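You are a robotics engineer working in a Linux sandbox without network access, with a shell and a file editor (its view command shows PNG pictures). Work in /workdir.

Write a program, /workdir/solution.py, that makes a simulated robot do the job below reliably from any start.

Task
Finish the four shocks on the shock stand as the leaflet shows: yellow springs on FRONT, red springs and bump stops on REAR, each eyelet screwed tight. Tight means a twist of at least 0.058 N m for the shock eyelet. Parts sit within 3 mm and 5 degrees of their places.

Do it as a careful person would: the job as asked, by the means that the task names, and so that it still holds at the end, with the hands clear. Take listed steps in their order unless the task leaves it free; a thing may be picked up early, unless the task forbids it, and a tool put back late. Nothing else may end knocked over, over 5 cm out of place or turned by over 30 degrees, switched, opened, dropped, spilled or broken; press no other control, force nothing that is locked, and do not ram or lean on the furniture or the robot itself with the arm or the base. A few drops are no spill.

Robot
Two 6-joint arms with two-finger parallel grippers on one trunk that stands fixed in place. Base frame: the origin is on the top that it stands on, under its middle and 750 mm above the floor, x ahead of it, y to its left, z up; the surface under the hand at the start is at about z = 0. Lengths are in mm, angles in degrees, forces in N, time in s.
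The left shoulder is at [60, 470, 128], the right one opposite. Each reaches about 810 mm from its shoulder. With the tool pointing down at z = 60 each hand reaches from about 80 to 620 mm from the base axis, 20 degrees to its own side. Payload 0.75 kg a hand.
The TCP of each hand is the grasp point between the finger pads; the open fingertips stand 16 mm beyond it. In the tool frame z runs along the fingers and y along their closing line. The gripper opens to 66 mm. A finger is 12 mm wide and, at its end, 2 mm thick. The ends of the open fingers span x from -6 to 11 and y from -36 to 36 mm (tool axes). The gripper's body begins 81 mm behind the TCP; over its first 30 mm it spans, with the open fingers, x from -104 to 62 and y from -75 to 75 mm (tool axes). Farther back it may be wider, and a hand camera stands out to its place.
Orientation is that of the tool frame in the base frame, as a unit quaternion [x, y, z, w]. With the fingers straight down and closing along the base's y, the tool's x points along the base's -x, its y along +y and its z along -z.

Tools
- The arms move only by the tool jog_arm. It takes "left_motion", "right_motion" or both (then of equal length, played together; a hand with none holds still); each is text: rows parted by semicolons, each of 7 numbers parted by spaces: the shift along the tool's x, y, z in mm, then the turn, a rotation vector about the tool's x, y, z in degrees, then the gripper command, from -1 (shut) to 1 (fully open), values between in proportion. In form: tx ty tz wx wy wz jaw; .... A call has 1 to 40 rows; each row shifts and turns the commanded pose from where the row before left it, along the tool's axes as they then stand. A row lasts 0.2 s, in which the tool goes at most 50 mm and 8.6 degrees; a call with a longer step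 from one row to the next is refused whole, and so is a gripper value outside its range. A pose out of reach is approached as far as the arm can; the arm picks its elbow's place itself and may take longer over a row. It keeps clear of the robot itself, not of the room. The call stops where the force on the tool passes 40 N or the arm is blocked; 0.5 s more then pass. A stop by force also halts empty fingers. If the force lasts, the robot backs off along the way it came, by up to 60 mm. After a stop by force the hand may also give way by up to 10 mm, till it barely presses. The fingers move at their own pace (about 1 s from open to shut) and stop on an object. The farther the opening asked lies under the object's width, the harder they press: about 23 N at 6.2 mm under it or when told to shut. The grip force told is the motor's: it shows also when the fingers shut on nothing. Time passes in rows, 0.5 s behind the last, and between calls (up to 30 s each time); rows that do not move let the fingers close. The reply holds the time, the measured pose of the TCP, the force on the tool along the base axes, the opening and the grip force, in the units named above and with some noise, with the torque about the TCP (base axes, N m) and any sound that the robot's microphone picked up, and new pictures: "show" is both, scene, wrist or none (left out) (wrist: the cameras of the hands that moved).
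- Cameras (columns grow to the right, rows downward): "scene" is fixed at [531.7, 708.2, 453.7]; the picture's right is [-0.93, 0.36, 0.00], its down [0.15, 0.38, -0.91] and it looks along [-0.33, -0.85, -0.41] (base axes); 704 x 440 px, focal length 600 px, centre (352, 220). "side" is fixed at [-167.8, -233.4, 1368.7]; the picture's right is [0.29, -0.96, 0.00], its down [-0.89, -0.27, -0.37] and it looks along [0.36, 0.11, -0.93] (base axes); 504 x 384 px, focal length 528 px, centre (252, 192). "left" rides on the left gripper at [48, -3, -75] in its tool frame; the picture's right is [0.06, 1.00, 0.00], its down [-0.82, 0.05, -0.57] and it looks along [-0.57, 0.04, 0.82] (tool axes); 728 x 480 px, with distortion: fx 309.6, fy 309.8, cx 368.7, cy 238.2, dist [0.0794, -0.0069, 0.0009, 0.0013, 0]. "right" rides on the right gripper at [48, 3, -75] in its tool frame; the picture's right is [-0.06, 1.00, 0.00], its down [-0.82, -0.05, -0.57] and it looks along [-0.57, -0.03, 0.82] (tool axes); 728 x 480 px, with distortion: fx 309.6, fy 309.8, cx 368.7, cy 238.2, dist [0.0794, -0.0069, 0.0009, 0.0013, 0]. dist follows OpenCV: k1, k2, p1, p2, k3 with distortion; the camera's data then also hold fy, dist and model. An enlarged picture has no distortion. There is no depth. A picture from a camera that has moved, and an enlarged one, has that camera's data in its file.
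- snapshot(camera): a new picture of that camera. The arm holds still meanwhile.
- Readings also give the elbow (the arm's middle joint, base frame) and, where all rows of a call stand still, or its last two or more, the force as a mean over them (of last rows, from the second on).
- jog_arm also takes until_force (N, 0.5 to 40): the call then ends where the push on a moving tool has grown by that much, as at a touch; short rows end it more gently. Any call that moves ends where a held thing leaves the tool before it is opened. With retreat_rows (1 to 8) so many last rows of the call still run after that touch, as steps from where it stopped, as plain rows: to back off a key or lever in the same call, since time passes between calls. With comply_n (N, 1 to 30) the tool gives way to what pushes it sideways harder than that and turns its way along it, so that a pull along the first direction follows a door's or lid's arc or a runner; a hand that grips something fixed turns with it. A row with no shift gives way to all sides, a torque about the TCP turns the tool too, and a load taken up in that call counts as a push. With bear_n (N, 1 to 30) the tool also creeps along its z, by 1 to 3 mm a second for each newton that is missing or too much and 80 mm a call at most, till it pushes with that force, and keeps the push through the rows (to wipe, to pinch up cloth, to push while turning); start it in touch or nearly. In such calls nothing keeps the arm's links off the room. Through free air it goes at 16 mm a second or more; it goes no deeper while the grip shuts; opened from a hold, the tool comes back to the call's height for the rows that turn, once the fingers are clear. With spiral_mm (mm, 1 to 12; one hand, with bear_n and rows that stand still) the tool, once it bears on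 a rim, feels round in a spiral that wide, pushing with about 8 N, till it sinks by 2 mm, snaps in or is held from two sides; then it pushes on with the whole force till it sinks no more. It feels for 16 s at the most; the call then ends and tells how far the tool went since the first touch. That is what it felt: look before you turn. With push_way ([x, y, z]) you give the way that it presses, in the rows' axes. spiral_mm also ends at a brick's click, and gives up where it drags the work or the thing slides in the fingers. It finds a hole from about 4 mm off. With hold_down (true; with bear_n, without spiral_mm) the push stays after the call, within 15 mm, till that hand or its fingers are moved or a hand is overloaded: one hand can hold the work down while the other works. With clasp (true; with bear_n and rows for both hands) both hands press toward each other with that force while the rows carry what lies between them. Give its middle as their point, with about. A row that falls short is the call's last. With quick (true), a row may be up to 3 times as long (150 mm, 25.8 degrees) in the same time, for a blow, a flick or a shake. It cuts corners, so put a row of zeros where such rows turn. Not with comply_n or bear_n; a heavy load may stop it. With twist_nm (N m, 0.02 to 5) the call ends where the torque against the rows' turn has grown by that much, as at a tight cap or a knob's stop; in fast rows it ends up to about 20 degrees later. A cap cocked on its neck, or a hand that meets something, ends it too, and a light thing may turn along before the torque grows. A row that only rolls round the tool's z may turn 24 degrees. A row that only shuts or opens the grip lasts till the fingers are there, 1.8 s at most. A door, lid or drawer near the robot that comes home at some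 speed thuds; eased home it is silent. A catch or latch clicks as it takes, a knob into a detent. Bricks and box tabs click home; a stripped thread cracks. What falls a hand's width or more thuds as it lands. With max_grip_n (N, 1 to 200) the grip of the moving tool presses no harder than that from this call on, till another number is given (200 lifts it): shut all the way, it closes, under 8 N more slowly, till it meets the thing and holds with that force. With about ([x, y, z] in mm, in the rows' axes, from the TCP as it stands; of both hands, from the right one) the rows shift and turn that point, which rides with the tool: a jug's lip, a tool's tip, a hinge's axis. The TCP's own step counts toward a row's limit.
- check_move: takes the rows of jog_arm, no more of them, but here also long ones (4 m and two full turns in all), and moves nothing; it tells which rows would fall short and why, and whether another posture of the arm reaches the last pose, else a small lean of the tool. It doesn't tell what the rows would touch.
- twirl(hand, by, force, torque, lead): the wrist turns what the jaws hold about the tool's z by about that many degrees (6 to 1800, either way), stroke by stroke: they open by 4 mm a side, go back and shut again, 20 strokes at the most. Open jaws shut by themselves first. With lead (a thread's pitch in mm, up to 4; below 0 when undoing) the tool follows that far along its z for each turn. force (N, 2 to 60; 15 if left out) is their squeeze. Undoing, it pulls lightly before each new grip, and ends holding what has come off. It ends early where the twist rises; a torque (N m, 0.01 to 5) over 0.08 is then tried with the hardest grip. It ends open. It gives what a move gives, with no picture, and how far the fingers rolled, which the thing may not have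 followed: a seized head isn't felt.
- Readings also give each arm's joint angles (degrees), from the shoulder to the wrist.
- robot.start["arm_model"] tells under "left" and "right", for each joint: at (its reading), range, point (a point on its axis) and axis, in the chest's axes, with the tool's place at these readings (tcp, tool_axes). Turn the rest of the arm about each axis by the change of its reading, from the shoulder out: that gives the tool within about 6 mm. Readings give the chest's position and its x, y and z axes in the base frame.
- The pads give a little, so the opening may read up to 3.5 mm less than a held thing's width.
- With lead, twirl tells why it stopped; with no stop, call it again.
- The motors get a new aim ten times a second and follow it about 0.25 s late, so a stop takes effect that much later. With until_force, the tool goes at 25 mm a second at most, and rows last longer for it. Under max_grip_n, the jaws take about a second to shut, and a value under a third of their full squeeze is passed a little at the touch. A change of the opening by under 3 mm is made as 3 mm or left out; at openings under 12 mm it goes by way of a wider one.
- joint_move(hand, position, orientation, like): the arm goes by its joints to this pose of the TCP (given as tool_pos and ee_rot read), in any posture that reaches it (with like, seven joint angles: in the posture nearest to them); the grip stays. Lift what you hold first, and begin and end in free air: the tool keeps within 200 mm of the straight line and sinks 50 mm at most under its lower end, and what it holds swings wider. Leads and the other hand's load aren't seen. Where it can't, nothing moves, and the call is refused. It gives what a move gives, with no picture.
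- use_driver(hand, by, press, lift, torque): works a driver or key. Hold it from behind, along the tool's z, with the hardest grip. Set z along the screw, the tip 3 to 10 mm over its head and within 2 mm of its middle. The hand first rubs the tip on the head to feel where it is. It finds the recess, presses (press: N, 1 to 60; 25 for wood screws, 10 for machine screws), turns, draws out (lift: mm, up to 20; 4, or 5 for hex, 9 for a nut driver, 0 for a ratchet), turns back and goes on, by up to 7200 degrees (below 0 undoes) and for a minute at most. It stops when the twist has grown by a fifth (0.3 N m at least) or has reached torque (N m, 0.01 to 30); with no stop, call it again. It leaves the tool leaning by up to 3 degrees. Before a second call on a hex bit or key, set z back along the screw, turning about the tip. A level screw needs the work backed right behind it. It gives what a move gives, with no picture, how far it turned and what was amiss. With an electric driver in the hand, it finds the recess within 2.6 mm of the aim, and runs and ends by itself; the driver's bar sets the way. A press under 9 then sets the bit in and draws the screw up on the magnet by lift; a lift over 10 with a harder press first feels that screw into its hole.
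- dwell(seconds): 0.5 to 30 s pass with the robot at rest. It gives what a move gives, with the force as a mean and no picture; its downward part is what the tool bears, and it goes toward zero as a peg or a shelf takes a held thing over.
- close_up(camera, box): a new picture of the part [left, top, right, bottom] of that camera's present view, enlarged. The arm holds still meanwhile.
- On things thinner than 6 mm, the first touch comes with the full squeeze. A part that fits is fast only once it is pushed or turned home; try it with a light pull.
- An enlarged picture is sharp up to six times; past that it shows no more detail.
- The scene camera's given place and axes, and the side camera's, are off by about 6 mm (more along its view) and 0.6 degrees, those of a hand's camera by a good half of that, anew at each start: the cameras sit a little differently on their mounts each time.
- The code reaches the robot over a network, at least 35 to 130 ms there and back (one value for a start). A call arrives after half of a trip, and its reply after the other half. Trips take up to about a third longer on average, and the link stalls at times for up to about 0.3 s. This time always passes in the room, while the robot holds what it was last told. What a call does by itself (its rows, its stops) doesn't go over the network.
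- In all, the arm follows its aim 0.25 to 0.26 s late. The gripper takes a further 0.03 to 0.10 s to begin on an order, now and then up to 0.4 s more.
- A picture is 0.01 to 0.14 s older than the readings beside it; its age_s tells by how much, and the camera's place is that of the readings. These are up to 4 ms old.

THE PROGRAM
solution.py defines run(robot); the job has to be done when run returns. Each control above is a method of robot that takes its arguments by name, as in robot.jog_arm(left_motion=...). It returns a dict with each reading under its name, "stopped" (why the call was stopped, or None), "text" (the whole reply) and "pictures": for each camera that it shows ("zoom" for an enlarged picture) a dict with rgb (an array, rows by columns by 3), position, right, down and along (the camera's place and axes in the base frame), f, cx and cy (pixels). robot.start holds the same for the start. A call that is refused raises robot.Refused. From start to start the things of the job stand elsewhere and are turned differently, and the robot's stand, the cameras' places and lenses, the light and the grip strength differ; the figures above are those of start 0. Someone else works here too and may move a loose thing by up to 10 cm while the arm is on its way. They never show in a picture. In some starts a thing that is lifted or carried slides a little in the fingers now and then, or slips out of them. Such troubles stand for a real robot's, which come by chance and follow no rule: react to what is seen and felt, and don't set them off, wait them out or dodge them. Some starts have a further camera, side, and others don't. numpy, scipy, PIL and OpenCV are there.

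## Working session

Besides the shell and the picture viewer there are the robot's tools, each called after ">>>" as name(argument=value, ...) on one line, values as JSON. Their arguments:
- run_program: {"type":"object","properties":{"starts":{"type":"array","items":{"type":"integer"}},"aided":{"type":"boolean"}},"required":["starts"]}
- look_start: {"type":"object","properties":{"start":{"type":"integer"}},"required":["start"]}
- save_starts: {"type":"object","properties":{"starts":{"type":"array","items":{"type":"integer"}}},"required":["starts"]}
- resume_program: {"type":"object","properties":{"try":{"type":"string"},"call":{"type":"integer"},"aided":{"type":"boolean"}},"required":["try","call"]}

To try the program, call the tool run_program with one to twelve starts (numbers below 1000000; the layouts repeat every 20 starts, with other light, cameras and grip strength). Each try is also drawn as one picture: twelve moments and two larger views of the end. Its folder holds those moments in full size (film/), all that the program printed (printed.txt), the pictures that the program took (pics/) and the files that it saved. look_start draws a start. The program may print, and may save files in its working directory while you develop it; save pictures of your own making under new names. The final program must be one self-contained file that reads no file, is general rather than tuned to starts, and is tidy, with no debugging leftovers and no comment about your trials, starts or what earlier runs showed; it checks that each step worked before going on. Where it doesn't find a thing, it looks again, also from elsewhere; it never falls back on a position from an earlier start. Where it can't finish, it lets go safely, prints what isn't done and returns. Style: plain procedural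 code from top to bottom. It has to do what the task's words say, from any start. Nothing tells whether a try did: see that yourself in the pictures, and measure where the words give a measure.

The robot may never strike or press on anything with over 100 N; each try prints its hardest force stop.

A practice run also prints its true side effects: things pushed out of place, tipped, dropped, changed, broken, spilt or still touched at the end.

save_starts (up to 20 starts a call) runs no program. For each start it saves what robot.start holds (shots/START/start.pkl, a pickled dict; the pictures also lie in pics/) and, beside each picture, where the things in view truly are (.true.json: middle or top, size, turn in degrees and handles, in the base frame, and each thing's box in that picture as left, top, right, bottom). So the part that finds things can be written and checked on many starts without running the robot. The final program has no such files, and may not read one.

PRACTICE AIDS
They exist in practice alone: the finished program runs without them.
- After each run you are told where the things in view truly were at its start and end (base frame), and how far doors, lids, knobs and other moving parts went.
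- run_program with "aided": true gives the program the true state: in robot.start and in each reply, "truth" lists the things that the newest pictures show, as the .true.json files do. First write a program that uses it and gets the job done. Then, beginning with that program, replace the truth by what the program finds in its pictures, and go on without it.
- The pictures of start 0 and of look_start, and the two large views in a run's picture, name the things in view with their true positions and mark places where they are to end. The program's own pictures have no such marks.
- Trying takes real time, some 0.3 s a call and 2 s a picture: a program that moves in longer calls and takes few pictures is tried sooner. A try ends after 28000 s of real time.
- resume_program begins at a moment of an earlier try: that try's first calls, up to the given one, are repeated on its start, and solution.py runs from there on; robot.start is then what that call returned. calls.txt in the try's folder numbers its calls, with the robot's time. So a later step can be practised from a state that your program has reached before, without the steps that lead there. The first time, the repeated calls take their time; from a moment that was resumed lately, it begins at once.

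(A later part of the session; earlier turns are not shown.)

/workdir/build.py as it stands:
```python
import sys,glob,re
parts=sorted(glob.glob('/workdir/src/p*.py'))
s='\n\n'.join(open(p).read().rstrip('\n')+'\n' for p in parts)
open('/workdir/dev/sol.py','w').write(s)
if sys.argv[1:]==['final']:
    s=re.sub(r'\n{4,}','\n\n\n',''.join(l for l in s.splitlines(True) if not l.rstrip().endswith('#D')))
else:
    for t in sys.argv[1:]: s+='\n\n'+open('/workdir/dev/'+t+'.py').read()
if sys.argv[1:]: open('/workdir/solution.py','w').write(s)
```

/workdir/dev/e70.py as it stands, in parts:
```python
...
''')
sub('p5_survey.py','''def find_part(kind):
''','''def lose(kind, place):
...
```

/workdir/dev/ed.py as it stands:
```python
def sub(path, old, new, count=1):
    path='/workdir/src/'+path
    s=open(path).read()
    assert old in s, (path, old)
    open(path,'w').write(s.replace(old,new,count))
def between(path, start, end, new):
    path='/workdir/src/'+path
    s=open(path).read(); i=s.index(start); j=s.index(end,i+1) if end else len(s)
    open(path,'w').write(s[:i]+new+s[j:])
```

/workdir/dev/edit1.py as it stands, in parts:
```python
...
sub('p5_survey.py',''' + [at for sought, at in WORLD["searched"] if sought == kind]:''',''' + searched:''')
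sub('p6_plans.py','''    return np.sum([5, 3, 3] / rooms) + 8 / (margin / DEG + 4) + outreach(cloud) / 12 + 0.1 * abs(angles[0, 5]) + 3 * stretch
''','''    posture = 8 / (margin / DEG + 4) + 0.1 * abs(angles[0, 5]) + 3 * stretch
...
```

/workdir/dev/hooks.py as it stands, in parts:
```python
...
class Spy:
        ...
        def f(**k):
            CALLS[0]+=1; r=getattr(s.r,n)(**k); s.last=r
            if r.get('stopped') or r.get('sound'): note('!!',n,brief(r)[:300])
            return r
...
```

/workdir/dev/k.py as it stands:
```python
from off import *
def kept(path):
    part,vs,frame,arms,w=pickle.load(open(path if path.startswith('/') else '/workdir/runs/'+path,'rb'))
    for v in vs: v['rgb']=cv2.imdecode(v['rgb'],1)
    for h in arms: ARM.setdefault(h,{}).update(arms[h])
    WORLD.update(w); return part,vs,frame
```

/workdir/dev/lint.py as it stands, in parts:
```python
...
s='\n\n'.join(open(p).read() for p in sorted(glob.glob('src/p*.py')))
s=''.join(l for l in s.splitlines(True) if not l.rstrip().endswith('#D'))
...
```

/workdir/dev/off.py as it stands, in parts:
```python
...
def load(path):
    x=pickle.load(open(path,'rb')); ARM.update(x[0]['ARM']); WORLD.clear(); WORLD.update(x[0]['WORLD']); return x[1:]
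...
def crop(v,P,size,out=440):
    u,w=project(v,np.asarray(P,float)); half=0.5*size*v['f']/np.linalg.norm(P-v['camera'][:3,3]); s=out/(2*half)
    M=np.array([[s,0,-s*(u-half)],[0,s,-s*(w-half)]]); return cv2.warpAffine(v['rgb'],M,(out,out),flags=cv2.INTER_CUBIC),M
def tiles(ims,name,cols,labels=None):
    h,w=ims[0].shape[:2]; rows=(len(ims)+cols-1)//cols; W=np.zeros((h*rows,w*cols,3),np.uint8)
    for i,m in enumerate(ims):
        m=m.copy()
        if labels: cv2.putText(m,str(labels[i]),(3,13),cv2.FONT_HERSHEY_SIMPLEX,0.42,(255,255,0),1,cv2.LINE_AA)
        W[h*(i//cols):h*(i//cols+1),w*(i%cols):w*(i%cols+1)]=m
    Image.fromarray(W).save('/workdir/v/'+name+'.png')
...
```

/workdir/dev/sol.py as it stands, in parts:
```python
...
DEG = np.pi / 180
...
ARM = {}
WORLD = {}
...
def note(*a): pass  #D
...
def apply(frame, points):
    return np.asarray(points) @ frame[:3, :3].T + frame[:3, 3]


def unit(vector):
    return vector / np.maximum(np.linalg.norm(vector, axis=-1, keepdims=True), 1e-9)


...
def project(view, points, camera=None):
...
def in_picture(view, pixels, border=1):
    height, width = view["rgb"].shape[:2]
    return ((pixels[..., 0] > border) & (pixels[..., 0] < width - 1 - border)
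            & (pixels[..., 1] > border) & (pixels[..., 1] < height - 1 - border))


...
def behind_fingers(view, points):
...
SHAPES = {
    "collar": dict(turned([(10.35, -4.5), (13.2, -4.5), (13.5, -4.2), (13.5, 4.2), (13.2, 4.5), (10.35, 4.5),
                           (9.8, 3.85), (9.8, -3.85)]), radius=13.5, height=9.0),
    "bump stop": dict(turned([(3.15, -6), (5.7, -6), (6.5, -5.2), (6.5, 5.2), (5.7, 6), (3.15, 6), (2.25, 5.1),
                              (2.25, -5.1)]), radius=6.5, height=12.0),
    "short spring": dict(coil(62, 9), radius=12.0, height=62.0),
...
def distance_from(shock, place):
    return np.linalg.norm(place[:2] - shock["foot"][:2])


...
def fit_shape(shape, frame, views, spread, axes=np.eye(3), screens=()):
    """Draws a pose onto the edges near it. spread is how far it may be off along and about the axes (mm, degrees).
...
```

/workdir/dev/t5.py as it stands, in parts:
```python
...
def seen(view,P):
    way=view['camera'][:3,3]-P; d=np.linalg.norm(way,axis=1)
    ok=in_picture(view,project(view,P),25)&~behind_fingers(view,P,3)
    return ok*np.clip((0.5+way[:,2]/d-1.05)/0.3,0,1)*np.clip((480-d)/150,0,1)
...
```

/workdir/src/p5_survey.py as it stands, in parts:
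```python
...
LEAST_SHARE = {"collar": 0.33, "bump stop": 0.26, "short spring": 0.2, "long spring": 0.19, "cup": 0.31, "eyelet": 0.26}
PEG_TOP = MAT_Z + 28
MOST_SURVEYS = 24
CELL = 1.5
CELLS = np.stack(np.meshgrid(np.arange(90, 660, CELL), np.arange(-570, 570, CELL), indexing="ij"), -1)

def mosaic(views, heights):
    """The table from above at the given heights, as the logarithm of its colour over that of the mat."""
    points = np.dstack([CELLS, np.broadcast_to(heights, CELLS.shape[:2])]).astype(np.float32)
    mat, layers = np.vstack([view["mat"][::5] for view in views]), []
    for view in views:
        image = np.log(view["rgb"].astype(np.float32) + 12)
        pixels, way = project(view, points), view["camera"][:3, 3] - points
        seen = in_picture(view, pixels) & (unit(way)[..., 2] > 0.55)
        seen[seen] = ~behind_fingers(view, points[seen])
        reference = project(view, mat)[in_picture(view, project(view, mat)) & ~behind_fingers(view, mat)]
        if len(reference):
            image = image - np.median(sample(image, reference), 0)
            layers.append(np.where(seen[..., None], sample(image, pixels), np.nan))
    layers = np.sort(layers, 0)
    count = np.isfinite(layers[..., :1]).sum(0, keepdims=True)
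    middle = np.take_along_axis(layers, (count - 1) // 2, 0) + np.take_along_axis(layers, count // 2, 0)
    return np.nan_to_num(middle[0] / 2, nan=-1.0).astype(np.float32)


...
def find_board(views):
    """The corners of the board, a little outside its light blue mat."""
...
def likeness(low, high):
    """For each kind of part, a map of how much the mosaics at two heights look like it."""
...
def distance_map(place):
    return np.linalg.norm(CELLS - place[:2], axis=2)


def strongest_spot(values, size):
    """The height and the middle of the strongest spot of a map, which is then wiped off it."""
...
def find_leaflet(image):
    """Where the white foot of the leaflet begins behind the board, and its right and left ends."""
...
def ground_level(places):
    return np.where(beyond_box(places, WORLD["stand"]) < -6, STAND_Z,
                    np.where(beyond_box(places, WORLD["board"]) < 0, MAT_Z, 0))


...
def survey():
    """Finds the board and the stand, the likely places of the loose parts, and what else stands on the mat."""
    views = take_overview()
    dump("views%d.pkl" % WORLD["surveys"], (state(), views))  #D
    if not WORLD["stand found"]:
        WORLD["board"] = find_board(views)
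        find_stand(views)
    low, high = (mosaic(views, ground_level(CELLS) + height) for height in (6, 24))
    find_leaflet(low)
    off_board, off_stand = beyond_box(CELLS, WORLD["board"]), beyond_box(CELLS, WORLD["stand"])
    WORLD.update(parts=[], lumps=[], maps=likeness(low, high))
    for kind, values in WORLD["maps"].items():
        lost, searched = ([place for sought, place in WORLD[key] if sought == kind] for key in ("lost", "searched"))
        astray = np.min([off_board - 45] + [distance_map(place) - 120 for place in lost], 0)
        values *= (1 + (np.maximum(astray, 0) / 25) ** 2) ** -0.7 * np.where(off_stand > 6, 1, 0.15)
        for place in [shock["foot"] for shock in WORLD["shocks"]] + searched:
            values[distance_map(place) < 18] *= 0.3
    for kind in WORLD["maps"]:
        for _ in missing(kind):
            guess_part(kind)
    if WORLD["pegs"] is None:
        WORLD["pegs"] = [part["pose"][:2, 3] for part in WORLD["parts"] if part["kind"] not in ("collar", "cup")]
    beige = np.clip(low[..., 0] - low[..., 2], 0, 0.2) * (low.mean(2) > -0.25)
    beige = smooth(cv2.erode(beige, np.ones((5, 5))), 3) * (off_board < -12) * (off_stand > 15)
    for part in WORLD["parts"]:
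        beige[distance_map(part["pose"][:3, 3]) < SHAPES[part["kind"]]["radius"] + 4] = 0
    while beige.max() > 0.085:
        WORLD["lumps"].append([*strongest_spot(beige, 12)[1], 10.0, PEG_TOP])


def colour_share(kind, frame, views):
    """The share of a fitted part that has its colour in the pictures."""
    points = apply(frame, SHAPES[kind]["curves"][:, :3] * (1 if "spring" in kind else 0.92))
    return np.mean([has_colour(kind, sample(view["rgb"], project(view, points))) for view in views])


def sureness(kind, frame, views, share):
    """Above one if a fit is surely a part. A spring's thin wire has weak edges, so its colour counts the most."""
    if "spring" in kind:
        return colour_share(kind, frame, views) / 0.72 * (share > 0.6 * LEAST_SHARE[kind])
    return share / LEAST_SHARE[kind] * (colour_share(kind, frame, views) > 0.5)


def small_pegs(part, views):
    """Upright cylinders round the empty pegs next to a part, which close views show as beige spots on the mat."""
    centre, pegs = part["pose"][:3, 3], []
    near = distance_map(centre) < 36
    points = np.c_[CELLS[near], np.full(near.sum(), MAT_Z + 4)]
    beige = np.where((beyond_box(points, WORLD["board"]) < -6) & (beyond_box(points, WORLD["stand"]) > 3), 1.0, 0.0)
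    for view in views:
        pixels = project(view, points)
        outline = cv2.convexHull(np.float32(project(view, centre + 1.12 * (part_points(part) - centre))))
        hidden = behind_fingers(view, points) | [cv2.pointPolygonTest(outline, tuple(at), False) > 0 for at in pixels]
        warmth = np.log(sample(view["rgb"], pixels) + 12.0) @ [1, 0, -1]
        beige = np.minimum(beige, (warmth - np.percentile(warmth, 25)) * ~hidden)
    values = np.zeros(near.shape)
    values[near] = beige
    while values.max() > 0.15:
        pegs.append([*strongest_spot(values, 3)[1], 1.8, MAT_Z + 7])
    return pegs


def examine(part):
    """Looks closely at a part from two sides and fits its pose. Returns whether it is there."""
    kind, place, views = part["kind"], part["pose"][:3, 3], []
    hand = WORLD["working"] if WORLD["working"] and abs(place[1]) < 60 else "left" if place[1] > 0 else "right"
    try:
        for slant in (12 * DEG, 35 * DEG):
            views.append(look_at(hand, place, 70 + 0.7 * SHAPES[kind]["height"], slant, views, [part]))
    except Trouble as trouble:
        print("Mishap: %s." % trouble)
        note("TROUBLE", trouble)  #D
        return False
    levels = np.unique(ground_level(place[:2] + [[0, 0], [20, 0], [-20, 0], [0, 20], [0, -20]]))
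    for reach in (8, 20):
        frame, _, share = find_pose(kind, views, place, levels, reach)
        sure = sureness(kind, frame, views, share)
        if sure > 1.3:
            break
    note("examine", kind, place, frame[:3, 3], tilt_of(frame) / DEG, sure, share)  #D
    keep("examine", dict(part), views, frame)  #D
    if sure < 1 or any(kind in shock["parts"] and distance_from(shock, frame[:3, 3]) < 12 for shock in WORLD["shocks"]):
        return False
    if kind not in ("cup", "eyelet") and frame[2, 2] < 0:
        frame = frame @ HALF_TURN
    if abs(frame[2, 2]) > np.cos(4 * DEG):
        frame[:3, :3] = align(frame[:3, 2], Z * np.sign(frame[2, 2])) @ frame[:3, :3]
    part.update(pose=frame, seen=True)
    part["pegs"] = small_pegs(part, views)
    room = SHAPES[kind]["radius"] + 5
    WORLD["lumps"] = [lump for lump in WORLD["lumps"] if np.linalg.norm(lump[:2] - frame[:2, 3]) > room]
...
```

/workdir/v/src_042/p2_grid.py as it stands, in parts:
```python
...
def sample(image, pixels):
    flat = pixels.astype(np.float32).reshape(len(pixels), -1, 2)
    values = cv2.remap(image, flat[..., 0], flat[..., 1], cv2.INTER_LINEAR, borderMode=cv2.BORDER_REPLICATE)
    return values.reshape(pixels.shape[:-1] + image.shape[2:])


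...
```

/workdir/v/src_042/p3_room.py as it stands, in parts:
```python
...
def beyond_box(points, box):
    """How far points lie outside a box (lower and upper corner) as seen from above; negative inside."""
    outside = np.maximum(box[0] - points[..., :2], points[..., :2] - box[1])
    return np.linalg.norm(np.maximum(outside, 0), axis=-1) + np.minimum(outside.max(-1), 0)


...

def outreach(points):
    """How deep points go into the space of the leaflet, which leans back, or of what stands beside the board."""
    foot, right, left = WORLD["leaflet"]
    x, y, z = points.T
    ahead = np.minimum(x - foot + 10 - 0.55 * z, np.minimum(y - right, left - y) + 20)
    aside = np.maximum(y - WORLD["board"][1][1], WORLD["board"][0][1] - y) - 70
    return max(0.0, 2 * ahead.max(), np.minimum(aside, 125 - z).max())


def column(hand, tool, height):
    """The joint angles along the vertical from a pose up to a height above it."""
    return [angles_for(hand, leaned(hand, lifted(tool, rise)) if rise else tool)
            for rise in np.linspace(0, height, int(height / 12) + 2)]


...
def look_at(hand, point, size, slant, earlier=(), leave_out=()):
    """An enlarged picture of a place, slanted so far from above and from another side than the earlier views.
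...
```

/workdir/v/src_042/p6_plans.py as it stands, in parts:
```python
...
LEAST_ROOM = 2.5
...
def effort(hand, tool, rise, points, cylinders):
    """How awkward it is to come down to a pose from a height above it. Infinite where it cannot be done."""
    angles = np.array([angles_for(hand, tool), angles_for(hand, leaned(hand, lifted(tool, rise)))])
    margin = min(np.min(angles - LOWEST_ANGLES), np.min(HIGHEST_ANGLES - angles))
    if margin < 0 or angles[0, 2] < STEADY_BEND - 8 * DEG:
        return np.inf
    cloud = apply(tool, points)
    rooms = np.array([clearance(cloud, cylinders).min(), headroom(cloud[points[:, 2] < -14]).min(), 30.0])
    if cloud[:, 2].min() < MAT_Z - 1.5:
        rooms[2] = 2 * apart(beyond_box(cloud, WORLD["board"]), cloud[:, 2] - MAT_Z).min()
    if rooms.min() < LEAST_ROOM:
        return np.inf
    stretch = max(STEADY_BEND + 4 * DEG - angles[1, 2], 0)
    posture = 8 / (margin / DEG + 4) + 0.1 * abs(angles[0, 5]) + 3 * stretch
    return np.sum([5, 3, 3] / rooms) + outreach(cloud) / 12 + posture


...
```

```bash
cd /workdir && (timeout 300 python3 dev/t68.py 0 & timeout 300 python3 dev/t68.py 1; wait); ls v/maps | wc -l; python3 dev/t69.py
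```

```text
98
old 250 rank0 208, <=2 236, <=5 242 median val 0.92 min [ 0.03  0.09  0.11  0.15] median false 0.3
    [(12, 0.09, 0.26, '043:532/4'), (12, 0.03, 0.57, '043:532/6'), (11, 0.11, 0.26, '043:532/3'), (11, 0.15, 0.3, '043:532/5'), (8, 0.18, 0.28, '034:56/5'), (8, 0.17, 0.46, '034:56/6')]
a 250 rank0 128, <=2 226, <=5 242 median val 1.25 min [ 0.08  0.09  0.11  0.12] median false 1.2850000000000001
    [(12, 0.09, 1.84, '034:56/5'), (12, 0.12, 1.85, '034:56/6'), (12, 0.11, 1.82, '034:56/7'), (12, 0.37, 1.12, '043:532/2'), (12, 0.08, 1.14, '043:532/6'), (9, 0.4, 1.32, '043:532/4')]
b 250 rank0 113, <=2 224, <=5 243 median val 1.14 min [ 0.11  0.12  0.13  0.13] median false 1.21
    [(12, 0.11, 1.65, '034:56/5'), (12, 0.13, 1.66, '034:56/6'), (12, 0.13, 1.65, '034:56/7'), (12, 0.12, 1.16, '043:532/6'), (8, 0.5, 1.09, '043:532/2'), (6, 1.09, 1.64, '034:56/4')]
c 250 rank0 123, <=2 222, <=5 242 median val 1.26 min [ 0.08  0.10  0.12  0.12] median false 1.28
    [(12, 0.1, 1.84, '034:56/5'), (12, 0.12, 1.85, '034:56/6'), (12, 0.12, 1.82, '034:56/7'), (12, 0.37, 1.14, '043:532/2'), (12, 0.08, 1.14, '043:532/6'), (8, 0.48, 1.17, '043:532/3')]
old+c 250 rank0 208, <=2 237, <=5 243 median val 1.09 min [ 0.05  0.14  0.14  0.15] median false 0.73
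    [(12, 0.05, 0.59, '043:532/6'), (9, 0.14, 1.04, '034:56/5'), (9, 0.14, 1.13, '034:56/6'), (9, 0.15, 1.08, '034:56/7'), (8, 0.3, 0.83, '043:532/2'), (8, 0.25, 0.72, '043:532/4')]
geo 250 rank0 212, <=2 236, <=5 247 median val 1.08 min [ 0.04  0.14  0.14  0.14] median false 0.44
    [(12, 0.04, 0.44, '043:532/6'), (6, 0.14, 0.66, '034:56/5'), (6, 0.29, 0.79, '043:532/2'), (5, 0.14, 0.9, '034:56/6'), (5, 0.19, 0.42, '043:532/4'), (4, 0.14, 0.77, '034:56/7')]
```

```bash
cd /workdir && cat > dev/t70.py <<'E'
from k import *
ims=[];labs=[]
for n in (2,6):
    st,views=pickle.load(open('/workdir/runs/043_start532/views%d.pkl'%n,'rb')); ARM.update(st['ARM']); WORLD.update(st['WORLD'])
    p=np.array([[240.2,-183,38.]])
    for i,v in enumerate(views):
        way=unit(v['camera'][:3,3]-p[0])
        if in_picture(v,project(v,p))[0] and way[2]>0.55:
            im,M=crop(v,p[0],90,150); cv2.circle(im,(75,75),22,(255,0,255),1); ims.append(im); labs.append('%d/%d %s %s z%.1f'%(n,i,v.get('hand','')[:1],'F' if behind_fingers(v,p)[0] else '',way[2]))
tiles(ims,'a',7,labs)
E
python3 dev/t70.py
```

```text
(no output)
```

View /workdir/v/a.png

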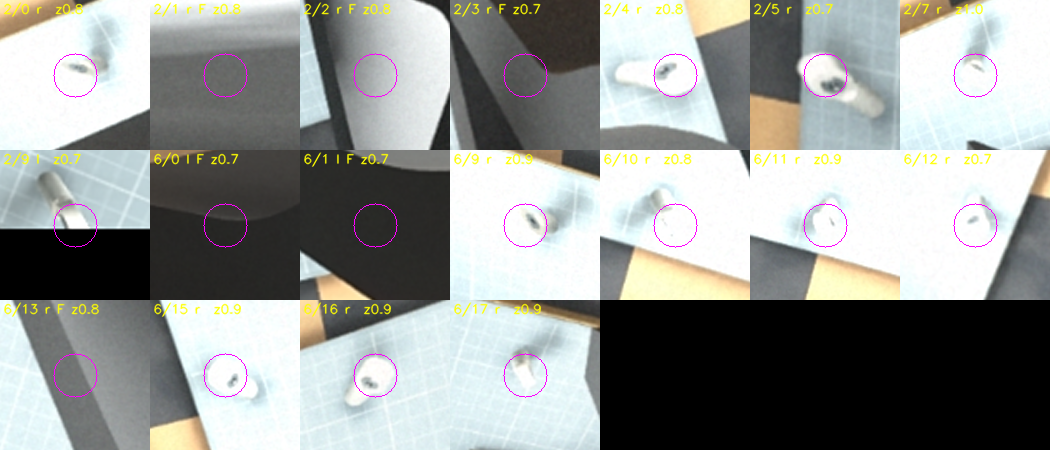

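```bash
cd /workdir && cat > dev/t71.py <<'E'
from k import *
R=pickle.load(open('/workdir/v/eyelet_cues.pkl','rb'))
rows=[];F=[]
for r in R:
    part,vs,frame=kept(r[0]); a=r[3]
    if not r[1]:
        F.append((round(r[2]*float(np.mean((a[:,4]-a[:,5])*(np.abs(a[:,0])<0.2))),3),r[2],frame[:2,3].round(),r[0][:20])); continue
    for v,c in zip(vs,a):
        sh=fit_shape(SHAPES['eyelet'],frame,[v],[.05,.05,.05,.1,.1,.1])[2]
        ang=np.arange(40)*np.pi/20; ring=frame[:3,3]+20*np.c_[np.cos(ang),np.sin(ang),0*ang]
        rows.append((np.median(sample(v['rgb'],project(v,ring))[:,0]),sh,c[4]-c[5]))
rows=np.array(rows)
for lo,hi in ((0,120),(120,160),(160,180),(180,200),(200,210),(210,220),(220,230),(230,240),(240,256)):
    m=(rows[:,0]>=lo)&(rows[:,0]<hi)
    if m.any(): print(lo,hi,m.sum(),np.percentile(rows[m,1],[0,50]),np.percentile(rows[m,2],[0,50]))
print(sorted([f for f in F if f[2][0]<518],key=lambda f:-f[0])[:8])
E
python3 dev/t71.py; grep -n "def enlarge" -A22 src/p2_grid.py; grep -n "def sample" -A8 src/p2_grid.py; grep -n "def look_twice" -B32 -A10 src/p*.py | cut -d- -f3- | cut -c1-140
```

```text
0 120 156 [ 0.26  0.47] [ 0.46  0.87]
120 160 239 [ 0.26  0.46] [ 0.48  0.88]
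160 180 60 [ 0.25  0.43] [ 0.37  0.85]
180 200 23 [ 0.34  0.42] [ 0.62  0.88]
200 210 3 [ 0.34  0.37] [ 0.76  0.85]
210 220 2 [ 0.35  0.41] [ 0.81  0.90]
220 230 2 [ 0.21  0.24] [ 0.53  0.69]
240 256 1 [ 0.22  0.22] [ 0.81  0.81]
[(0.092, 0.27, array([ 215.00,  209.00]), '043_start532/kept/11'), (0.084, 0.2, array([ 231.00,  238.00]), '043_start532/kept/10'), (0.076, 0.2, array([ 215.00, -234.00]), '043_start532/kept/15'), (0.073, 0.18, array([ 225.00, -385.00]), '043_start527/kept/07'), (0.071, 0.23, array([ 274.00, -285.00]), '042_start93/kept/060'), (0.071, 0.22, array([ 484.00,  143.00]), '043_start532/kept/13'), (0.069, 0.23, array([215.00, -70.00]), '043_start532/kept/17'), (0.063, 0.21, array([486.00, -78.00]), '043_start532/kept/13')]
222:def enlarge(view, centre, size):
223-    """An enlarged picture of a ball of space, taken while the arm still stands where it took the view."""
224-    u, v = project(view, np.asarray(centre, float))
225-    half = np.clip(0.55 * size * view["f"] / np.linalg.norm(centre - view["camera"][:3, 3]), 40, 230)
226-    height, width = view["rgb"].shape[:2]
227-    u, v = np.clip(u, 1.5 * half, width - 1.5 * half), np.clip(v, half, height - half)
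228-    box = [int(u - 1.5 * half), int(v - half), int(u + 1.5 * half), int(v + half)]
229-    zoom = as_view(WORLD["robot"].close_up(camera=view["hand"], box=box)["pictures"]["zoom"], view["hand"])
230-    return dict(zoom, camera=view["camera"] @ inverse(camera_as_read(view)) @ camera_as_read(zoom))
231-
232-
233-def look_across(hand, centre, size):
234-    """An enlarged picture of a hand's work, from the camera of the other hand, which is parked."""
235-    other = OTHER[hand]
236-    ARM[other]["outlook"] = ARM[other]["outlook"] or look(other)
237-    return dict(enlarge(ARM[other]["outlook"], centre, size), watched=[(true_tool(hand), ARM[hand]["gap"])])
238-
239-
240-def look_twice(hand, centre, size):
241-    """Enlarged pictures of a place from a hand's own camera and from across the board."""
242-    return [enlarge(look(hand), centre, size), look_across(hand, centre, size)]
243-
244-
22:def sample(image, pixels):
23-    flat = pixels.astype(np.float32).reshape(len(pixels), -1, 2)
24-    values = cv2.remap(image, flat[..., 0], flat[..., 1], cv2.INTER_LINEAR, borderMode=cv2.BORDER_REPLICATE)
25-    return values.reshape(pixels.shape[:-1] + image.shape[2:])
26-
27-
28-def on_level(camera, directions, height):
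29-    directions = directions @ camera[:3, :3].T
30-    depth = (height - camera[2, 3]) / np.minimum(directions[:, 2], -1e-3)

def as_view(picture, hand):
    return dict(picture, cx=picture["cx"] - 0.5, cy=picture["cy"] - 0.5, hand=hand, read=ARM[hand]["read"],
                gap=ARM[hand]["gap"])


def look(hand):
    return locate(as_view(WORLD["robot"].snapshot(camera=hand)["pictures"][hand], hand))


def tool_in(view):
    return view["camera"] @ inverse(camera_mount(view["hand"]))


def enlarge(view, centre, size):
    """An enlarged picture of a ball of space, taken while the arm still stands where it took the view."""
    u, v = project(view, np.asarray(centre, float))
    half = np.clip(0.55 * size * view["f"] / np.linalg.norm(centre - view["camera"][:3, 3]), 40, 230)
    height, width = view["rgb"].shape[:2]
    u, v = np.clip(u, 1.5 * half, width - 1.5 * half), np.clip(v, half, height - half)
    box = [int(u - 1.5 * half), int(v - half), int(u + 1.5 * half), int(v + half)]
    zoom = as_view(WORLD["robot"].close_up(camera=view["hand"], box=box)["pictures"]["zoom"], view["hand"])
    return dict(zoom, camera=view["camera"] @ inverse(camera_as_read(view)) @ camera_as_read(zoom))


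def look_across(hand, centre, size):
    """An enlarged picture of a hand's work, from the camera of the other hand, which is parked."""
    other = OTHER[hand]
    ARM[other]["outlook"] = ARM[other]["outlook"] or look(other)
    return dict(enlarge(ARM[other]["outlook"], centre, size), watched=[(true_tool(hand), ARM[hand]["gap"])])


src/p2_grid.py:240:def look_twice(hand, centre, size):
    """Enlarged pictures of a place from a hand's own camera and from across the board."""
    return [enlarge(look(hand), centre, size), look_across(hand, centre, size)]


def behind_fingers(view, points):
    hidden = np.zeros(points.shape[:-1], bool)
    for tool, gap in [(tool_in(view), view["gap"])] + view.get("watched", []):
        eye, ends = apply(inverse(tool), view["camera"][:3, 3]), apply(inverse(tool), points)
        for side in (-1, 1):
            normals = np.array([[0, 0, 1], [0, -side, 0], [0, side, 0.21], [1, 0, 0.23], [-1, 0, 0.29]])
```

```bash
cd /workdir && cat > dev/e72.py <<'E'
from ed import *
sub('p5_survey.py','''def mosaic(views, heights):
    """The table from above at the given heights, as the logarithm of its colour over that of the mat."""
    points = np.dstack([CELLS, np.broadcast_to(heights, CELLS.shape[:2])]).astype(np.float32)
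    mat, layers = np.vstack([view["mat"][::5] for view in views]), []
''','''def glare(view, points):
    """How bright a picture is round some places."""
    return sample(cv2.medianBlur(view["rgb"], min(int(view["f"] / 14), 99) * 2 + 1), project(view, points))[..., 0]


def mosaic(views, heights):
    """The table from above at the given heights, as the logarithm of its colour over that of the mat.

    Where the board glares in some views, the others count alone.
    """
    points = np.dstack([CELLS, np.broadcast_to(heights, CELLS.shape[:2])]).astype(np.float32)
    mat, layers, clear = np.vstack([view["mat"][::5] for view in views]), [], []
''')
sub('p5_survey.py','''            layers.append(np.where(seen[..., None], sample(image, pixels), np.nan))
    layers = np.sort(layers, 0)
''','''            layers.append(np.where(seen[..., None], sample(image, pixels), np.nan))
            clear.append(seen & (glare(view, points) < GLARE))
    glaring = ~np.array(clear) & np.any(clear, 0) & (beyond_box(CELLS, WORLD["board"]) < 0)
    layers = np.sort(np.where(glaring[..., None], np.nan, layers), 0)
''')
sub('p5_survey.py','''MOST_SURVEYS = 24
''','''GLARE = 215  # white things are lost on a ground that is brighter than this
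MOST_SURVEYS = 24
''')
sub('p5_survey.py','''    off_board, off_stand = beyond_box(CELLS, WORLD["board"]), beyond_box(CELLS, WORLD["stand"])
''','''    off_board, off_stand = beyond_box(CELLS, WORLD["board"]), beyond_box(CELLS, WORLD["stand"])
    possible = np.where(off_stand > 6, 1, 0.15) * (into_leaflet(np.dstack([CELLS, ground_level(CELLS)])) < -10)
''')
sub('p5_survey.py','''** -0.7 * np.where(off_stand > 6, 1, 0.15)
''','''** -0.7 * possible
''')
between('p5_survey.py','def sureness(','def small_pegs(','''def contrast_share(kind, frame, views):
    """How much more of a fitted white part has one and the same tint than the ground next to it has."""
    shares = []
    for view in views:
        outline = cv2.convexHull(np.int32(project(view, apply(frame, SHAPES[kind]["curves"][:, :3]))))
        mask = cv2.fillConvexPoly(np.zeros(view["rgb"].shape[:2], np.uint8), outline, 1)
        depth = cv2.distanceTransform(mask, cv2.DIST_L2, 3) - cv2.distanceTransform(1 - mask, cv2.DIST_L2, 3)
        depth *= np.linalg.norm(view["camera"][:3, 3] - frame[:3, 3]) / view["f"]
        inside, outside = depth > 1, np.abs(depth + 3) < 2
        if inside.any() and outside.any():
            image = np.log(cv2.GaussianBlur(view["rgb"].astype(np.float32), (0, 0), 1.5) + 12)
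            warmth, light = image[..., 0] - image[..., 2], image.mean(2)
            tint = np.median(warmth[inside])
            alike = (np.abs(warmth - tint) < 0.05) & (light > np.median(light[inside]) - 0.5) & (abs(tint) < 0.2)
            shares.append(alike[inside].mean() - alike[outside].mean())
    return sum(shares) / len(views)


def sureness(kind, frame, views, share):
    """Above one if a fit is surely a part. Thin wire and white plastic have weak edges, so their colour counts too."""
    if "spring" in kind:
        return colour_share(kind, frame, views) / 0.72 * (share > 0.6 * LEAST_SHARE[kind])
    if kind == "eyelet":
        share *= contrast_share(kind, frame, views) / 0.48
    return share / LEAST_SHARE[kind] * (colour_share(kind, frame, views) > 0.5)


''')
sub('p5_survey.py','''    try:
        for slant in (12 * DEG, 35 * DEG):
            views.append(look_at(hand, place, 70 + 0.7 * SHAPES[kind]["height"], slant, views, [part]))
    except Trouble as trouble:
        print("Mishap: %s." % trouble)
        note("TROUBLE", trouble)  #D
        return False
''','''    try:
        for slant in np.array([12, 35, 25, 42]) * DEG:
            if sum(glare(view, place[None])[0] < GLARE for view in views) < 2:
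                views.append(look_at(hand, place, 70 + 0.7 * SHAPES[kind]["height"], slant, views, [part]))
    except Trouble as trouble:
        print("Mishap: %s." % trouble)
        note("TROUBLE", trouble)  #D
        return False
    views = sorted(views, key=lambda view: glare(view, place[None])[0])[:2]
''')
sub('p5_survey.py','''    if sure < 1 or any(kind in shock["parts"] and distance_from(shock, frame[:3, 3]) < 12 for shock in WORLD["shocks"]):
''','''    mounted = any(kind in shock["parts"] and distance_from(shock, frame[:3, 3]) < 12 for shock in WORLD["shocks"])
    if sure < 1 or mounted or into_leaflet(frame[:3, 3] * (X + Y)) > -5:
''')
between('p3_room.py','def outreach(points):','def column(','''def into_leaflet(points):
    """How deep each point lies in the leaflet, which leans back; negative outside."""
    foot, right, left = WORLD["leaflet"]
    x, y, z = np.moveaxis(points, -1, 0)
    return np.minimum(x - foot - 0.55 * z, np.minimum(y - right, left - y) + 10)


def outreach(points):
    """How deep points go into the space round the leaflet, or that of what stands beside the board."""
    aside = np.maximum(points[:, 1] - WORLD["board"][1][1], WORLD["board"][0][1] - points[:, 1]) - 70
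    return max(0.0, 2 * (into_leaflet(points).max() + 10), np.minimum(aside, 125 - points[:, 2]).max())


''')
E
cd dev && python3 e72.py && cd .. && python3 build.py && python3 dev/lint.py && cat > dev/t72.py <<'E'
from k import *
import os
# leaflet depth of parts, and of the hand in the poses that were used
for d in sorted(glob.glob('/workdir/runs/04[023]_start*')+glob.glob('/workdir/runs/036_start*')):
    fs=glob.glob(d+'/collar-84.pkl')
    if not fs: continue
    st=pickle.load(open(fs[0],'rb'))[0]; WORLD.update(st['WORLD']); ARM.update(st['ARM'])
    best=(-99,)
    for f in glob.glob(d+'/kept/*_last.pkl'):
        part,vs,frame=pickle.load(open(f,'rb'))[:3]; v=vs[0]
        best=max(best,(round(float(into_leaflet(frame[:3,3]*(X+Y)))),part['kind'],frame[:2,3].round().tolist()))
    if best[0]>-40: print(d[14:],np.array(WORLD['leaflet']),best)
E
python3 dev/t72.py; sed -n 1,40p dev/t52.py
```

```text
unused top ['run']
2177 lines
036_start48 [ 504.00 -148.50  267.00] (-35, 'cup', [469.0, 172.0])
036_start59 [ 511.50 -295.50  121.50] (-34, 'collar', [519.0, -339.0])
040_start208 [ 514.50 -138.00  276.00] (-35, 'cup', [479.0, 182.0])
040_start217 [ 516.00 -123.00  295.50] (-18, 'collar', [498.0, 221.0])
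040_start300 [ 520.50 -288.00  130.50] (-15, 'bump stop', [505.0, 89.0])
040_start62 [ 516.00 -291.31  124.50] (-36, 'cup', [480.0, 31.0])
040_start79 [ 520.50 -286.50  130.50] (-32, 'collar', [529.0, -329.0])
043_start532 [ 520.50 -237.00  178.50] (44, 'eyelet', [565.0, 82.0])
043_start548 [ 514.50 -138.00  276.00] (-36, 'cup', [479.0, 182.0])
from t25 import *
rng=np.random.default_rng(int(sys.argv[1])); mode=sys.argv[3]; kinds=sys.argv[4:]
for trial in range(int(sys.argv[2])):
    n=int(rng.integers(20,40)); scene(n); kind=kinds[trial%len(kinds)].replace('_',' '); sh=SHAPES[kind]
    for k in STEPS[:STEPS.index(kind)]:
        for s in missing(k): s['parts'][k]=seat_level(k,s)
        for p in [p for p in WORLD['parts'] if p['kind']==k]:
            forget(p)
            if 'spring' in k: WORLD['lumps'].append([*p['pose'][:2,3],10,PEG_TOP])
    shock=missing(kind)[rng.integers(len(missing(kind)))]; c=WORLD['stand frame'][:2,3]; pegs=[]
    while True:
        xy=c+[rng.uniform(-190,190),rng.uniform(-360,360)]
        yaw=rng.uniform(0,6.3) if rng.random()<0.5 or mode=='peg' else rng.integers(4)*np.pi/2+rng.normal()*0.1
        R=rot(Z*yaw)@rot(X*(97 if kind=='eyelet' else 90 if 'spring' in kind or kind=='bump stop' else 180*rng.integers(2))*DEG)
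        if kind=='collar': R=np.eye(3)
        part={'kind':kind,'pose':pose(R,[*xy,ground_level(xy)-lowest_point(sh,R)]),'failed grips':[],'strength':1}
        pts=apply(part['pose'],sh['curves'][:,:3]); room=clearance(pts,obstacles()).min()
        if room<0.3 or len(set(ground_level(pts[:,:2])))>1: continue
        d={'stand':beyond_box(pts,WORLD['stand']).min(),'board':beyond_box(pts,WORLD['board']).min()}
        if mode=='peg':
            pp=c+[rng.choice([-80,0]),rng.choice([-276,276])]; a=rng.uniform(0,6.3); xy=pp+rng.uniform(12,24)*np.array([np.cos(a),np.sin(a)]); part['pose'][:,3]=[*xy,16-lowest_point(sh,R),1]
            WORLD['parts']=[p for p in WORLD['parts'] if np.linalg.norm(p['pose'][:2,3]-pp)>30]
            room=np.linalg.norm(apply(part['pose'],sh['curves'][:,:3])[:,:2]-pp,axis=1).min()-1.8
            part['pegs']=[[*pp,1.8,23]]
            if room>2.5 and abs(beyond_box(xy,WORLD['board']))>15: break
        elif 0.2<d[mode]<(2 if trial%2 else 9): room=d[mode]; break
    WORLD['parts'].append(part); txt=''; t0=time.time(); ax=np.arctan2(R[1,2],R[0,2])/DEG
    for i in range(6):
        try: hand,grip=choose_grip(part,shock)
        except Trouble as e: txt+=' FAIL'; break
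        WORLD['working']=hand; held=as_held(part,grip); forget(part); cost,yaw,rel=plan_mounting(hand,held,shock); txt+=' %s%d'%(hand[0],round(pitch_of(grip)/DEG))+('E' if is_endwise(held) else '')+('c%d'%round(np.arcsin(grip[2,1])/DEG) if abs(grip[2,1])>0.05 else '')
        if yaw is not None: txt+='>M'; break
        cost,spot,yaw,tilt=plan_setting_down(hand,held,free_spots((hand,hand_beside(shock))))
        if spot is None: txt+=' NOSPOT'; break
        part={'kind':kind,'pose':resting(held,yaw,tilt,spot)[0]@held['pose'],'failed grips':[],'strength':1}
        if is_endwise(held):
            a=part['pose'][:3,2]; part['pose'][:3,:3]=rot(Z*(np.arctan2(a[1],a[0])+np.pi/2))@rot(X*(97 if kind=='eyelet' else 90)*DEG)
        elif abs(tilt)<1: part['pose'][:3,:3]=align(part['pose'][:3,2],Z)@part['pose'][:3,:3]
        part['pose'][2,3]=MAT_Z-lowest_point(sh,part['pose'][:3,:3])
        WORLD['parts'].append(part); txt+='>D%d'%round(tilt/DEG)
```

```bash
cd /workdir && cat > dev/e73.py <<'E'
from ed import *
sub('p5_survey.py','ground_level(CELLS)])) < -10)','ground_level(CELLS)])) < 0)')
sub('p5_survey.py','into_leaflet(frame[:3, 3] * (X + Y)) > -5:','into_leaflet(frame[:3, 3] * (X + Y)) > 6:')
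sub('p6_plans.py','    if rooms.min() < LEAST_ROOM:\n','    if rooms.min() < LEAST_ROOM or into_leaflet(cloud).max() > 10:\n')
E
cd dev && python3 e73.py && cd .. && python3 build.py && tail -25 dev/t25.py | cut -c1-200; cat > dev/t73.py <<'E'
from k import *
import os
cv2.setNumThreads(1)
R=pickle.load(open('/workdir/v/eyelet_cues.pkl','rb')); T=[];F=[]
for r in R:
    part,vs,frame=kept(r[0]); s=sureness('eyelet',frame,vs,r[2])
    (T if r[1] else F).append((round(s,2),frame[:2,3].round().tolist()))
print(sorted(T)[:6],sorted(F,reverse=True)[:14],sep='\n')
cases=pickle.load(open('/workdir/v/eyelet_cases.pkl','rb'))
for i,(f,P) in enumerate(cases):
    if not ('532' in f or '034_start56' in f or i%12==0): continue
    st,views=pickle.load(open(f,'rb')); ARM.update(st['ARM']); WORLD.clear(); WORLD.update(st['WORLD'])
    if not WORLD['stand found']:
        b=find_board(views); w=pickle.load(open(glob.glob(os.path.dirname(f)+'/collar*.pkl')[0],'rb'))[0]['WORLD']; WORLD.update(w); print('board',np.array(b)-np.array(WORLD['board']))
    t=time.time(); low,high=(mosaic(views,ground_level(CELLS)+h) for h in (6,24)); find_leaflet(low); M=likeness(low,high)['eyelet']
    old=np.float32(pickle.load(open('/workdir/v/maps/%03d.pkl'%i,'rb'))[2]); out=[]
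    off_board, off_stand = beyond_box(CELLS, WORLD["board"]), beyond_box(CELLS, WORLD["stand"])
    W=(1 + (np.maximum(off_board-45, 0) / 25) ** 2) ** -0.7 * np.where(off_stand > 6, 1, 0.15)*(into_leaflet(np.dstack([CELLS, ground_level(CELLS)])) < 0)
    for s in WORLD['shocks']: W[distance_map(s['foot'])<18]*=0.3
    for A in (old*W,M*W):
        vals=np.array([A[distance_map(p)<12].max() for p in P])
        for p in P: A[distance_map(p)<20]=0
        out+=[vals,np.array([strongest_spot(A,20)[0] for _ in range(3)])]
    print(f[14:],'%.0fs'%(time.time()-t),*out)
E
timeout 570 python3 dev/t73.py
```

```text
                if sum(p['kind']=='eyelet' for p in parts)<4 and not any(p['kind']=='eyelet' and np.linalg.norm(p['pose'][:2,3]-c-[x,d])<30 for p in parts): parts.append({'kind':'eyelet','pose':pose(r
        pickle.dump(parts,open('/workdir/v/parts%d.pkl'%n,'wb'))
    WORLD.update(board=(b[0]+1.3,b[1]-1.3),parts=parts,lumps=[[*c+[80,d],10,PEG_TOP] for d in(-218,-160,160,218) if min(np.linalg.norm(p['pose'][:2,3]-c-[80,d]) for p in parts)>10],working=None,shocks
    WORLD.update(searched=[],pegs=[p['pose'][:2,3] for p in parts if p['kind'] not in('cup','collar')],leaflet=(c[0]+175,c[1]-230,c[1]+230))
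    for p in parts: p['failed grips']=[]
    place_stand(shift([*c,STAND_Z]))
if __name__=='__main__':
  for n in map(int,sys.argv[1:]):
    scene(n); out=[]; t0=time.time()
    for kind in STEPS:
        for shock in sorted(missing(kind),key=lambda s:s['foot'][1]):
            ps=[p for p in WORLD['parts'] if p['kind']==kind]
            if not ps: shock['parts'][kind]=seat_level(kind,shock); continue
            part=min(ps,key=lambda p:p['pose'][1,3]); txt=''; tl=tilt_of(part['pose'])/DEG
            for i in range(4):
                try: hand,grip=choose_grip(part,shock)
                except Trouble as e: txt+=' FAIL %s'%part['pose'][:3,3].round(); forget(part); break
                WORLD['working']=hand; held=as_held(part,grip); forget(part); cost,yaw,rel=plan_mounting(hand,held,shock); txt+=' %s%d'%(hand[0],round(pitch_of(grip)/DEG))
                if yaw is not None: txt+='>M%.1f/%d'%(cost,rel-seat_level(kind,shock)); break
                cost,spot,yaw,tilt_=plan_setting_down(hand,held,free_spots((hand,hand_beside(shock)))); T=placing(held,yaw,tilt_,spot)
                txt+='>S%.1f(%d,%d t%d p%d)'%(cost,*spot[:2],round(tilt_/DEG),round(pitch_of(T)/DEG)); f=T@held['pose']
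                if abs(tilt_)<1: f[:3,:3]=align(f[:3,2],Z)@f[:3,:3]; f[2,3]=MAT_Z+SHAPES[kind]['height']/2
                part={'kind':kind,'pose':f,'strength':np.inf,'failed grips':[]}; WORLD['parts'].append(part)
            shock['parts'][kind]=seat_level(kind,shock); out+=['%s%s%s'%(kind[:3],'[%d]'%tl if tl>5 else '',txt)] if tl>5 or 'S' in txt or 'FAIL' in txt or cost>2.6 else []
    print(n,'%.0fs'%(time.time()-t0),'; '.join(out))
[(np.float64(1.27), [341.0, -94.0]), (np.float64(1.53), [240.0, -183.0]), (np.float64(2.08), [340.0, 296.0]), (np.float64(2.1), [239.0, 139.0]), (np.float64(2.11), [260.0, 296.0]), (np.float64(2.22), [241.0, -182.0])]
[(np.float64(1.35), [562.0, -265.0]), (np.float64(1.15), [530.0, -216.0]), (np.float64(1.08), [533.0, -238.0]), (np.float64(1.04), [526.0, -120.0]), (np.float64(1.03), [524.0, -138.0]), (np.float64(0.95), [557.0, -226.0]), (np.float64(0.93), [530.0, -11.0]), (np.float64(0.92), [548.0, -186.0]), (np.float64(0.83), [566.0, 82.0]), (np.float64(0.82), [561.0, 76.0]), (np.float64(0.79), [553.0, -75.0]), (np.float64(0.76), [571.0, -212.0]), (np.float64(0.74), [215.0, 209.0]), (np.float64(0.67), [571.0, -267.0])]
board [[ 0.00  0.00]
 [ 0.00  0.00]]
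034_start49/views1.pkl 14s [ 0.97  0.92  0.66  0.83] [ 0.17  0.16  0.16] [ 0.97  0.92  0.66  0.83] [ 0.19  0.16  0.14]
board [[ 0.00  0.00]
 [ 0.00  0.00]]
034_start56/views1.pkl 14s [ 0.76] [ 0.93  0.57  0.42] [ 0.76] [ 0.93  0.57  0.42]
034_start56/views2.pkl 11s [ 0.86] [ 0.89  0.48  0.44] [ 0.86] [ 0.89  0.48  0.44]
034_start56/views3.pkl 12s [ 0.74] [ 0.93  0.64  0.59] [ 0.74] [ 0.93  0.64  0.59]
034_start56/views4.pkl 12s [ 0.90] [ 0.88  0.52  0.48] [ 0.90] [ 0.88  0.52  0.48]
034_start56/views5.pkl 12s [ 0.18] [ 0.28  0.27  0.25] [ 0.18] [ 0.28  0.27  0.25]
034_start56/views6.pkl 14s [ 0.17] [ 0.46  0.45  0.36] [ 0.19] [ 0.46  0.45  0.36]
034_start56/views7.pkl 8s [ 0.17] [ 0.33  0.31  0.28] [ 0.18] [ 0.33  0.31  0.28]
036_start40/views2.pkl 8s [ 0.97  0.76  0.89  0.92] [ 0.41  0.31  0.25] [ 0.97  0.76  0.89  0.92] [ 0.41  0.31  0.25]
040_start203/views2.pkl 9s [ 0.95] [ 1.18  0.96  0.91] [ 0.95] [ 1.18  0.96  0.91]
040_start300/views4.pkl 7s [ 0.91] [ 0.99  0.70  0.65] [ 0.91] [ 0.99  0.70  0.65]
board [[ 0.00  0.00]
 [ 0.00  0.00]]
040_start79/views1.pkl 12s [ 1.05  0.92  1.40] [ 1.21  0.36  0.22] [ 1.06  0.92  1.40] [ 1.21  0.36  0.22]
042_start93/views2.pkl 11s [ 0.96  1.26  0.97  0.99] [ 0.32  0.31  0.23] [ 0.96  1.26  0.97  0.99] [ 0.32  0.31  0.23]
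board [[ 0.00  0.00]
 [ 0.00  0.00]]
043_start532/views1.pkl 17s [ 0.83  0.90] [ 0.70  0.50  0.25] [ 0.83  0.90] [ 0.70  0.50  0.19]
043_start532/views2.pkl 8s [ 0.80  0.25] [ 0.57  0.52  0.51] [ 0.80  0.82] [ 0.57  0.52  0.37]
043_start532/views3.pkl 8s [ 0.42  0.60  0.11] [ 0.26  0.25  0.24] [ 0.43  0.60  0.12] [ 0.26  0.24  0.22]
043_start532/views4.pkl 13s [ 0.09] [ 0.26  0.19  0.18] [ 0.80] [ 1.26  0.26  0.26]
043_start532/views5.pkl 11s [ 0.15] [ 0.30  0.27  0.27] [ 0.30] [ 0.30  0.27  0.22]
043_start532/views6.pkl 9s [ 0.03] [ 0.57  0.30  0.29] [ 0.02] [ 0.30  0.29  0.20]
board [[ 0.00  0.00]
 [ 0.00  0.00]]
043_start717/views1.pkl 8s [ 0.84  1.29  0.86  0.86] [ 0.28  0.16  0.14] [ 0.84  1.29  0.86  0.86] [ 0.14  0.12  0.10]
```

```bash
cd /workdir && cat > dev/e74.py <<'E'
from ed import *
sub('p5_survey.py','''    Where the board glares in some views, the others count alone.
''','''    Where the board glares, the views in which it does so the least count alone.
''')
sub('p5_survey.py','mat, layers, clear = ','mat, layers, glares = ')
sub('p5_survey.py','''            clear.append(seen & (glare(view, points) < GLARE))
    glaring = ~np.array(clear) & np.any(clear, 0) & (beyond_box(CELLS, WORLD["board"]) < 0)
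''','''            glares.append(np.where(seen, glare(view, points), 255.0))
    glaring = (np.array(glares) > np.maximum(np.min(glares, 0) + 12, GLARE)) & (beyond_box(CELLS, WORLD["board"]) < 0)
''')
E
cd dev && python3 e74.py && cd .. && python3 build.py && sed -i "s/if not ('532' in f or '034_start56' in f or i%12==0)/if not ('532' in f)/" dev/t73.py && (timeout 400 python3 dev/t73.py | tail -7 | cut -c1-160) & cd /workdir; sleep 5; timeout 560 python3 dev/t25.py 20 21 22 23 24 25 26 27 28 29 | grep -oE '^[0-9]+ [0-9]+s|FAIL[^;]*' | tr '\n' ' '; wait
```

```text
 [ 0.00  0.00]]
043_start532/views1.pkl 16s [ 0.83  0.90] [ 0.70  0.50  0.25] [ 0.83  0.90] [ 0.70  0.50  0.21]
043_start532/views2.pkl 12s [ 0.80  0.25] [ 0.57  0.52  0.51] [ 0.80  0.81] [ 0.57  0.52  0.37]
043_start532/views3.pkl 12s [ 0.42  0.60  0.11] [ 0.26  0.25  0.24] [ 0.42  0.60  0.27] [ 0.26  0.24  0.22]
043_start532/views4.pkl 13s [ 0.09] [ 0.26  0.19  0.18] [ 0.77] [ 1.24  0.26  0.24]
043_start532/views5.pkl 11s [ 0.15] [ 0.30  0.27  0.27] [ 0.30] [ 0.30  0.27  0.21]
043_start532/views6.pkl 12s [ 0.03] [ 0.57  0.30  0.29] [ 0.12] [ 0.30  0.29  0.20]
20 45s 21 55s 22 33s 23 34s 24 78s 25 84s 26 48s 27 37s 28 34s 29 41s 
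```

```bash
cd /workdir && (timeout 560 python3 dev/t25.py 30 31 32 33 34 35 36 37 38 39 | grep -oE '^[0-9]+ [0-9]+s|FAIL[^;]*' | tr '\n' ' ') & cd /workdir; python3 dev/lint.py; ls runs/043_start532/pics | head -5; cat > dev/t74.py <<'E'
import glob,cv2,numpy as np,sys
rows={}
for d in sorted(glob.glob(sys.argv[1])):
    r=[]
    for h in('left','right'):
        f=glob.glob(d+'/pics/000_%s.png'%h)
        if not f: break
        im=cv2.imread(f[0])[...,::-1].astype(float); g=im.mean(2)
        top=im[g>np.percentile(g,75)]; lap=cv2.Laplacian(g,-1)
        r+=[g.mean(),(im.min(2)>245).mean()*100,np.log(top[:,0].mean()/top[:,2].mean())*100,np.median(np.abs(lap))]
    else: rows[d.split('start')[-1].split('/')[-1]]=r
A=np.array(list(rows.values())); K=list(rows); np.set_printoptions(precision=0,suppress=True)
print(len(A)); print(np.percentile(A,[0,10,50,90,100],axis=0))
for j,n in enumerate(['meanL','satL','castL','noiseL','meanR','satR','castR','noiseR']):
    o=np.argsort(A[:,j]); print(n,[(K[i],round(A[i,j])) for i in o[:3]],[(K[i],round(A[i,j])) for i in o[-4:]])
if '532' in rows: print(np.array(rows['532']))
E
python3 dev/t74.py '/workdir/runs/0[34]*_start*'; wait
```

```text
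unused top ['run']
2177 lines
000_left.json
000_left.png
000_right.json
000_right.png
000_scene.json
65
[[ 98.   0. -19.   2.  86.   0. -24.   2.]
 [103.   0. -10.   2.  97.   0. -12.   2.]
 [117.   0.  -2.   3. 110.   0.  -3.   3.]
 [131.   6.   4.   5. 127.   1.   3.   5.]
 [146.  14.  10.   6. 138.  10.  12.   6.]]
meanL [('46', 98), ('548', 99), ('85', 100)] [('401', 140), ('49', 141), ('50', 142), ('434', 146)]
satL [('45', 0), ('55', 0), ('44', 0)] [('414', 9), ('401', 11), ('434', 12), ('50', 14)]
castL [('56', -19), ('69', -16), ('79', -15)] [('47', 5), ('527', 8), ('45', 9), ('62', 10)]
noiseL [('78', 2), ('514', 2), ('53', 2)] [('93', 6), ('44', 6), ('217', 6), ('208', 6)]
meanR [('611', 86), ('71', 92), ('705', 94)] [('44', 128), ('603', 133), ('300', 137), ('532', 138)]
satR [('55', 0), ('46', 0), ('52', 0)] [('300', 5), ('717', 7), ('532', 8), ('603', 10)]
castR [('43', -24), ('56', -19), ('48', -14)] [('58', 5), ('64', 5), ('89', 6), ('421', 12)]
noiseR [('54', 2), ('506', 2), ('93', 2)] [('414', 5), ('65', 5), ('52', 5), ('208', 6)]
[119.   0.   3.   2. 138.   8.  -3.   5.]
```

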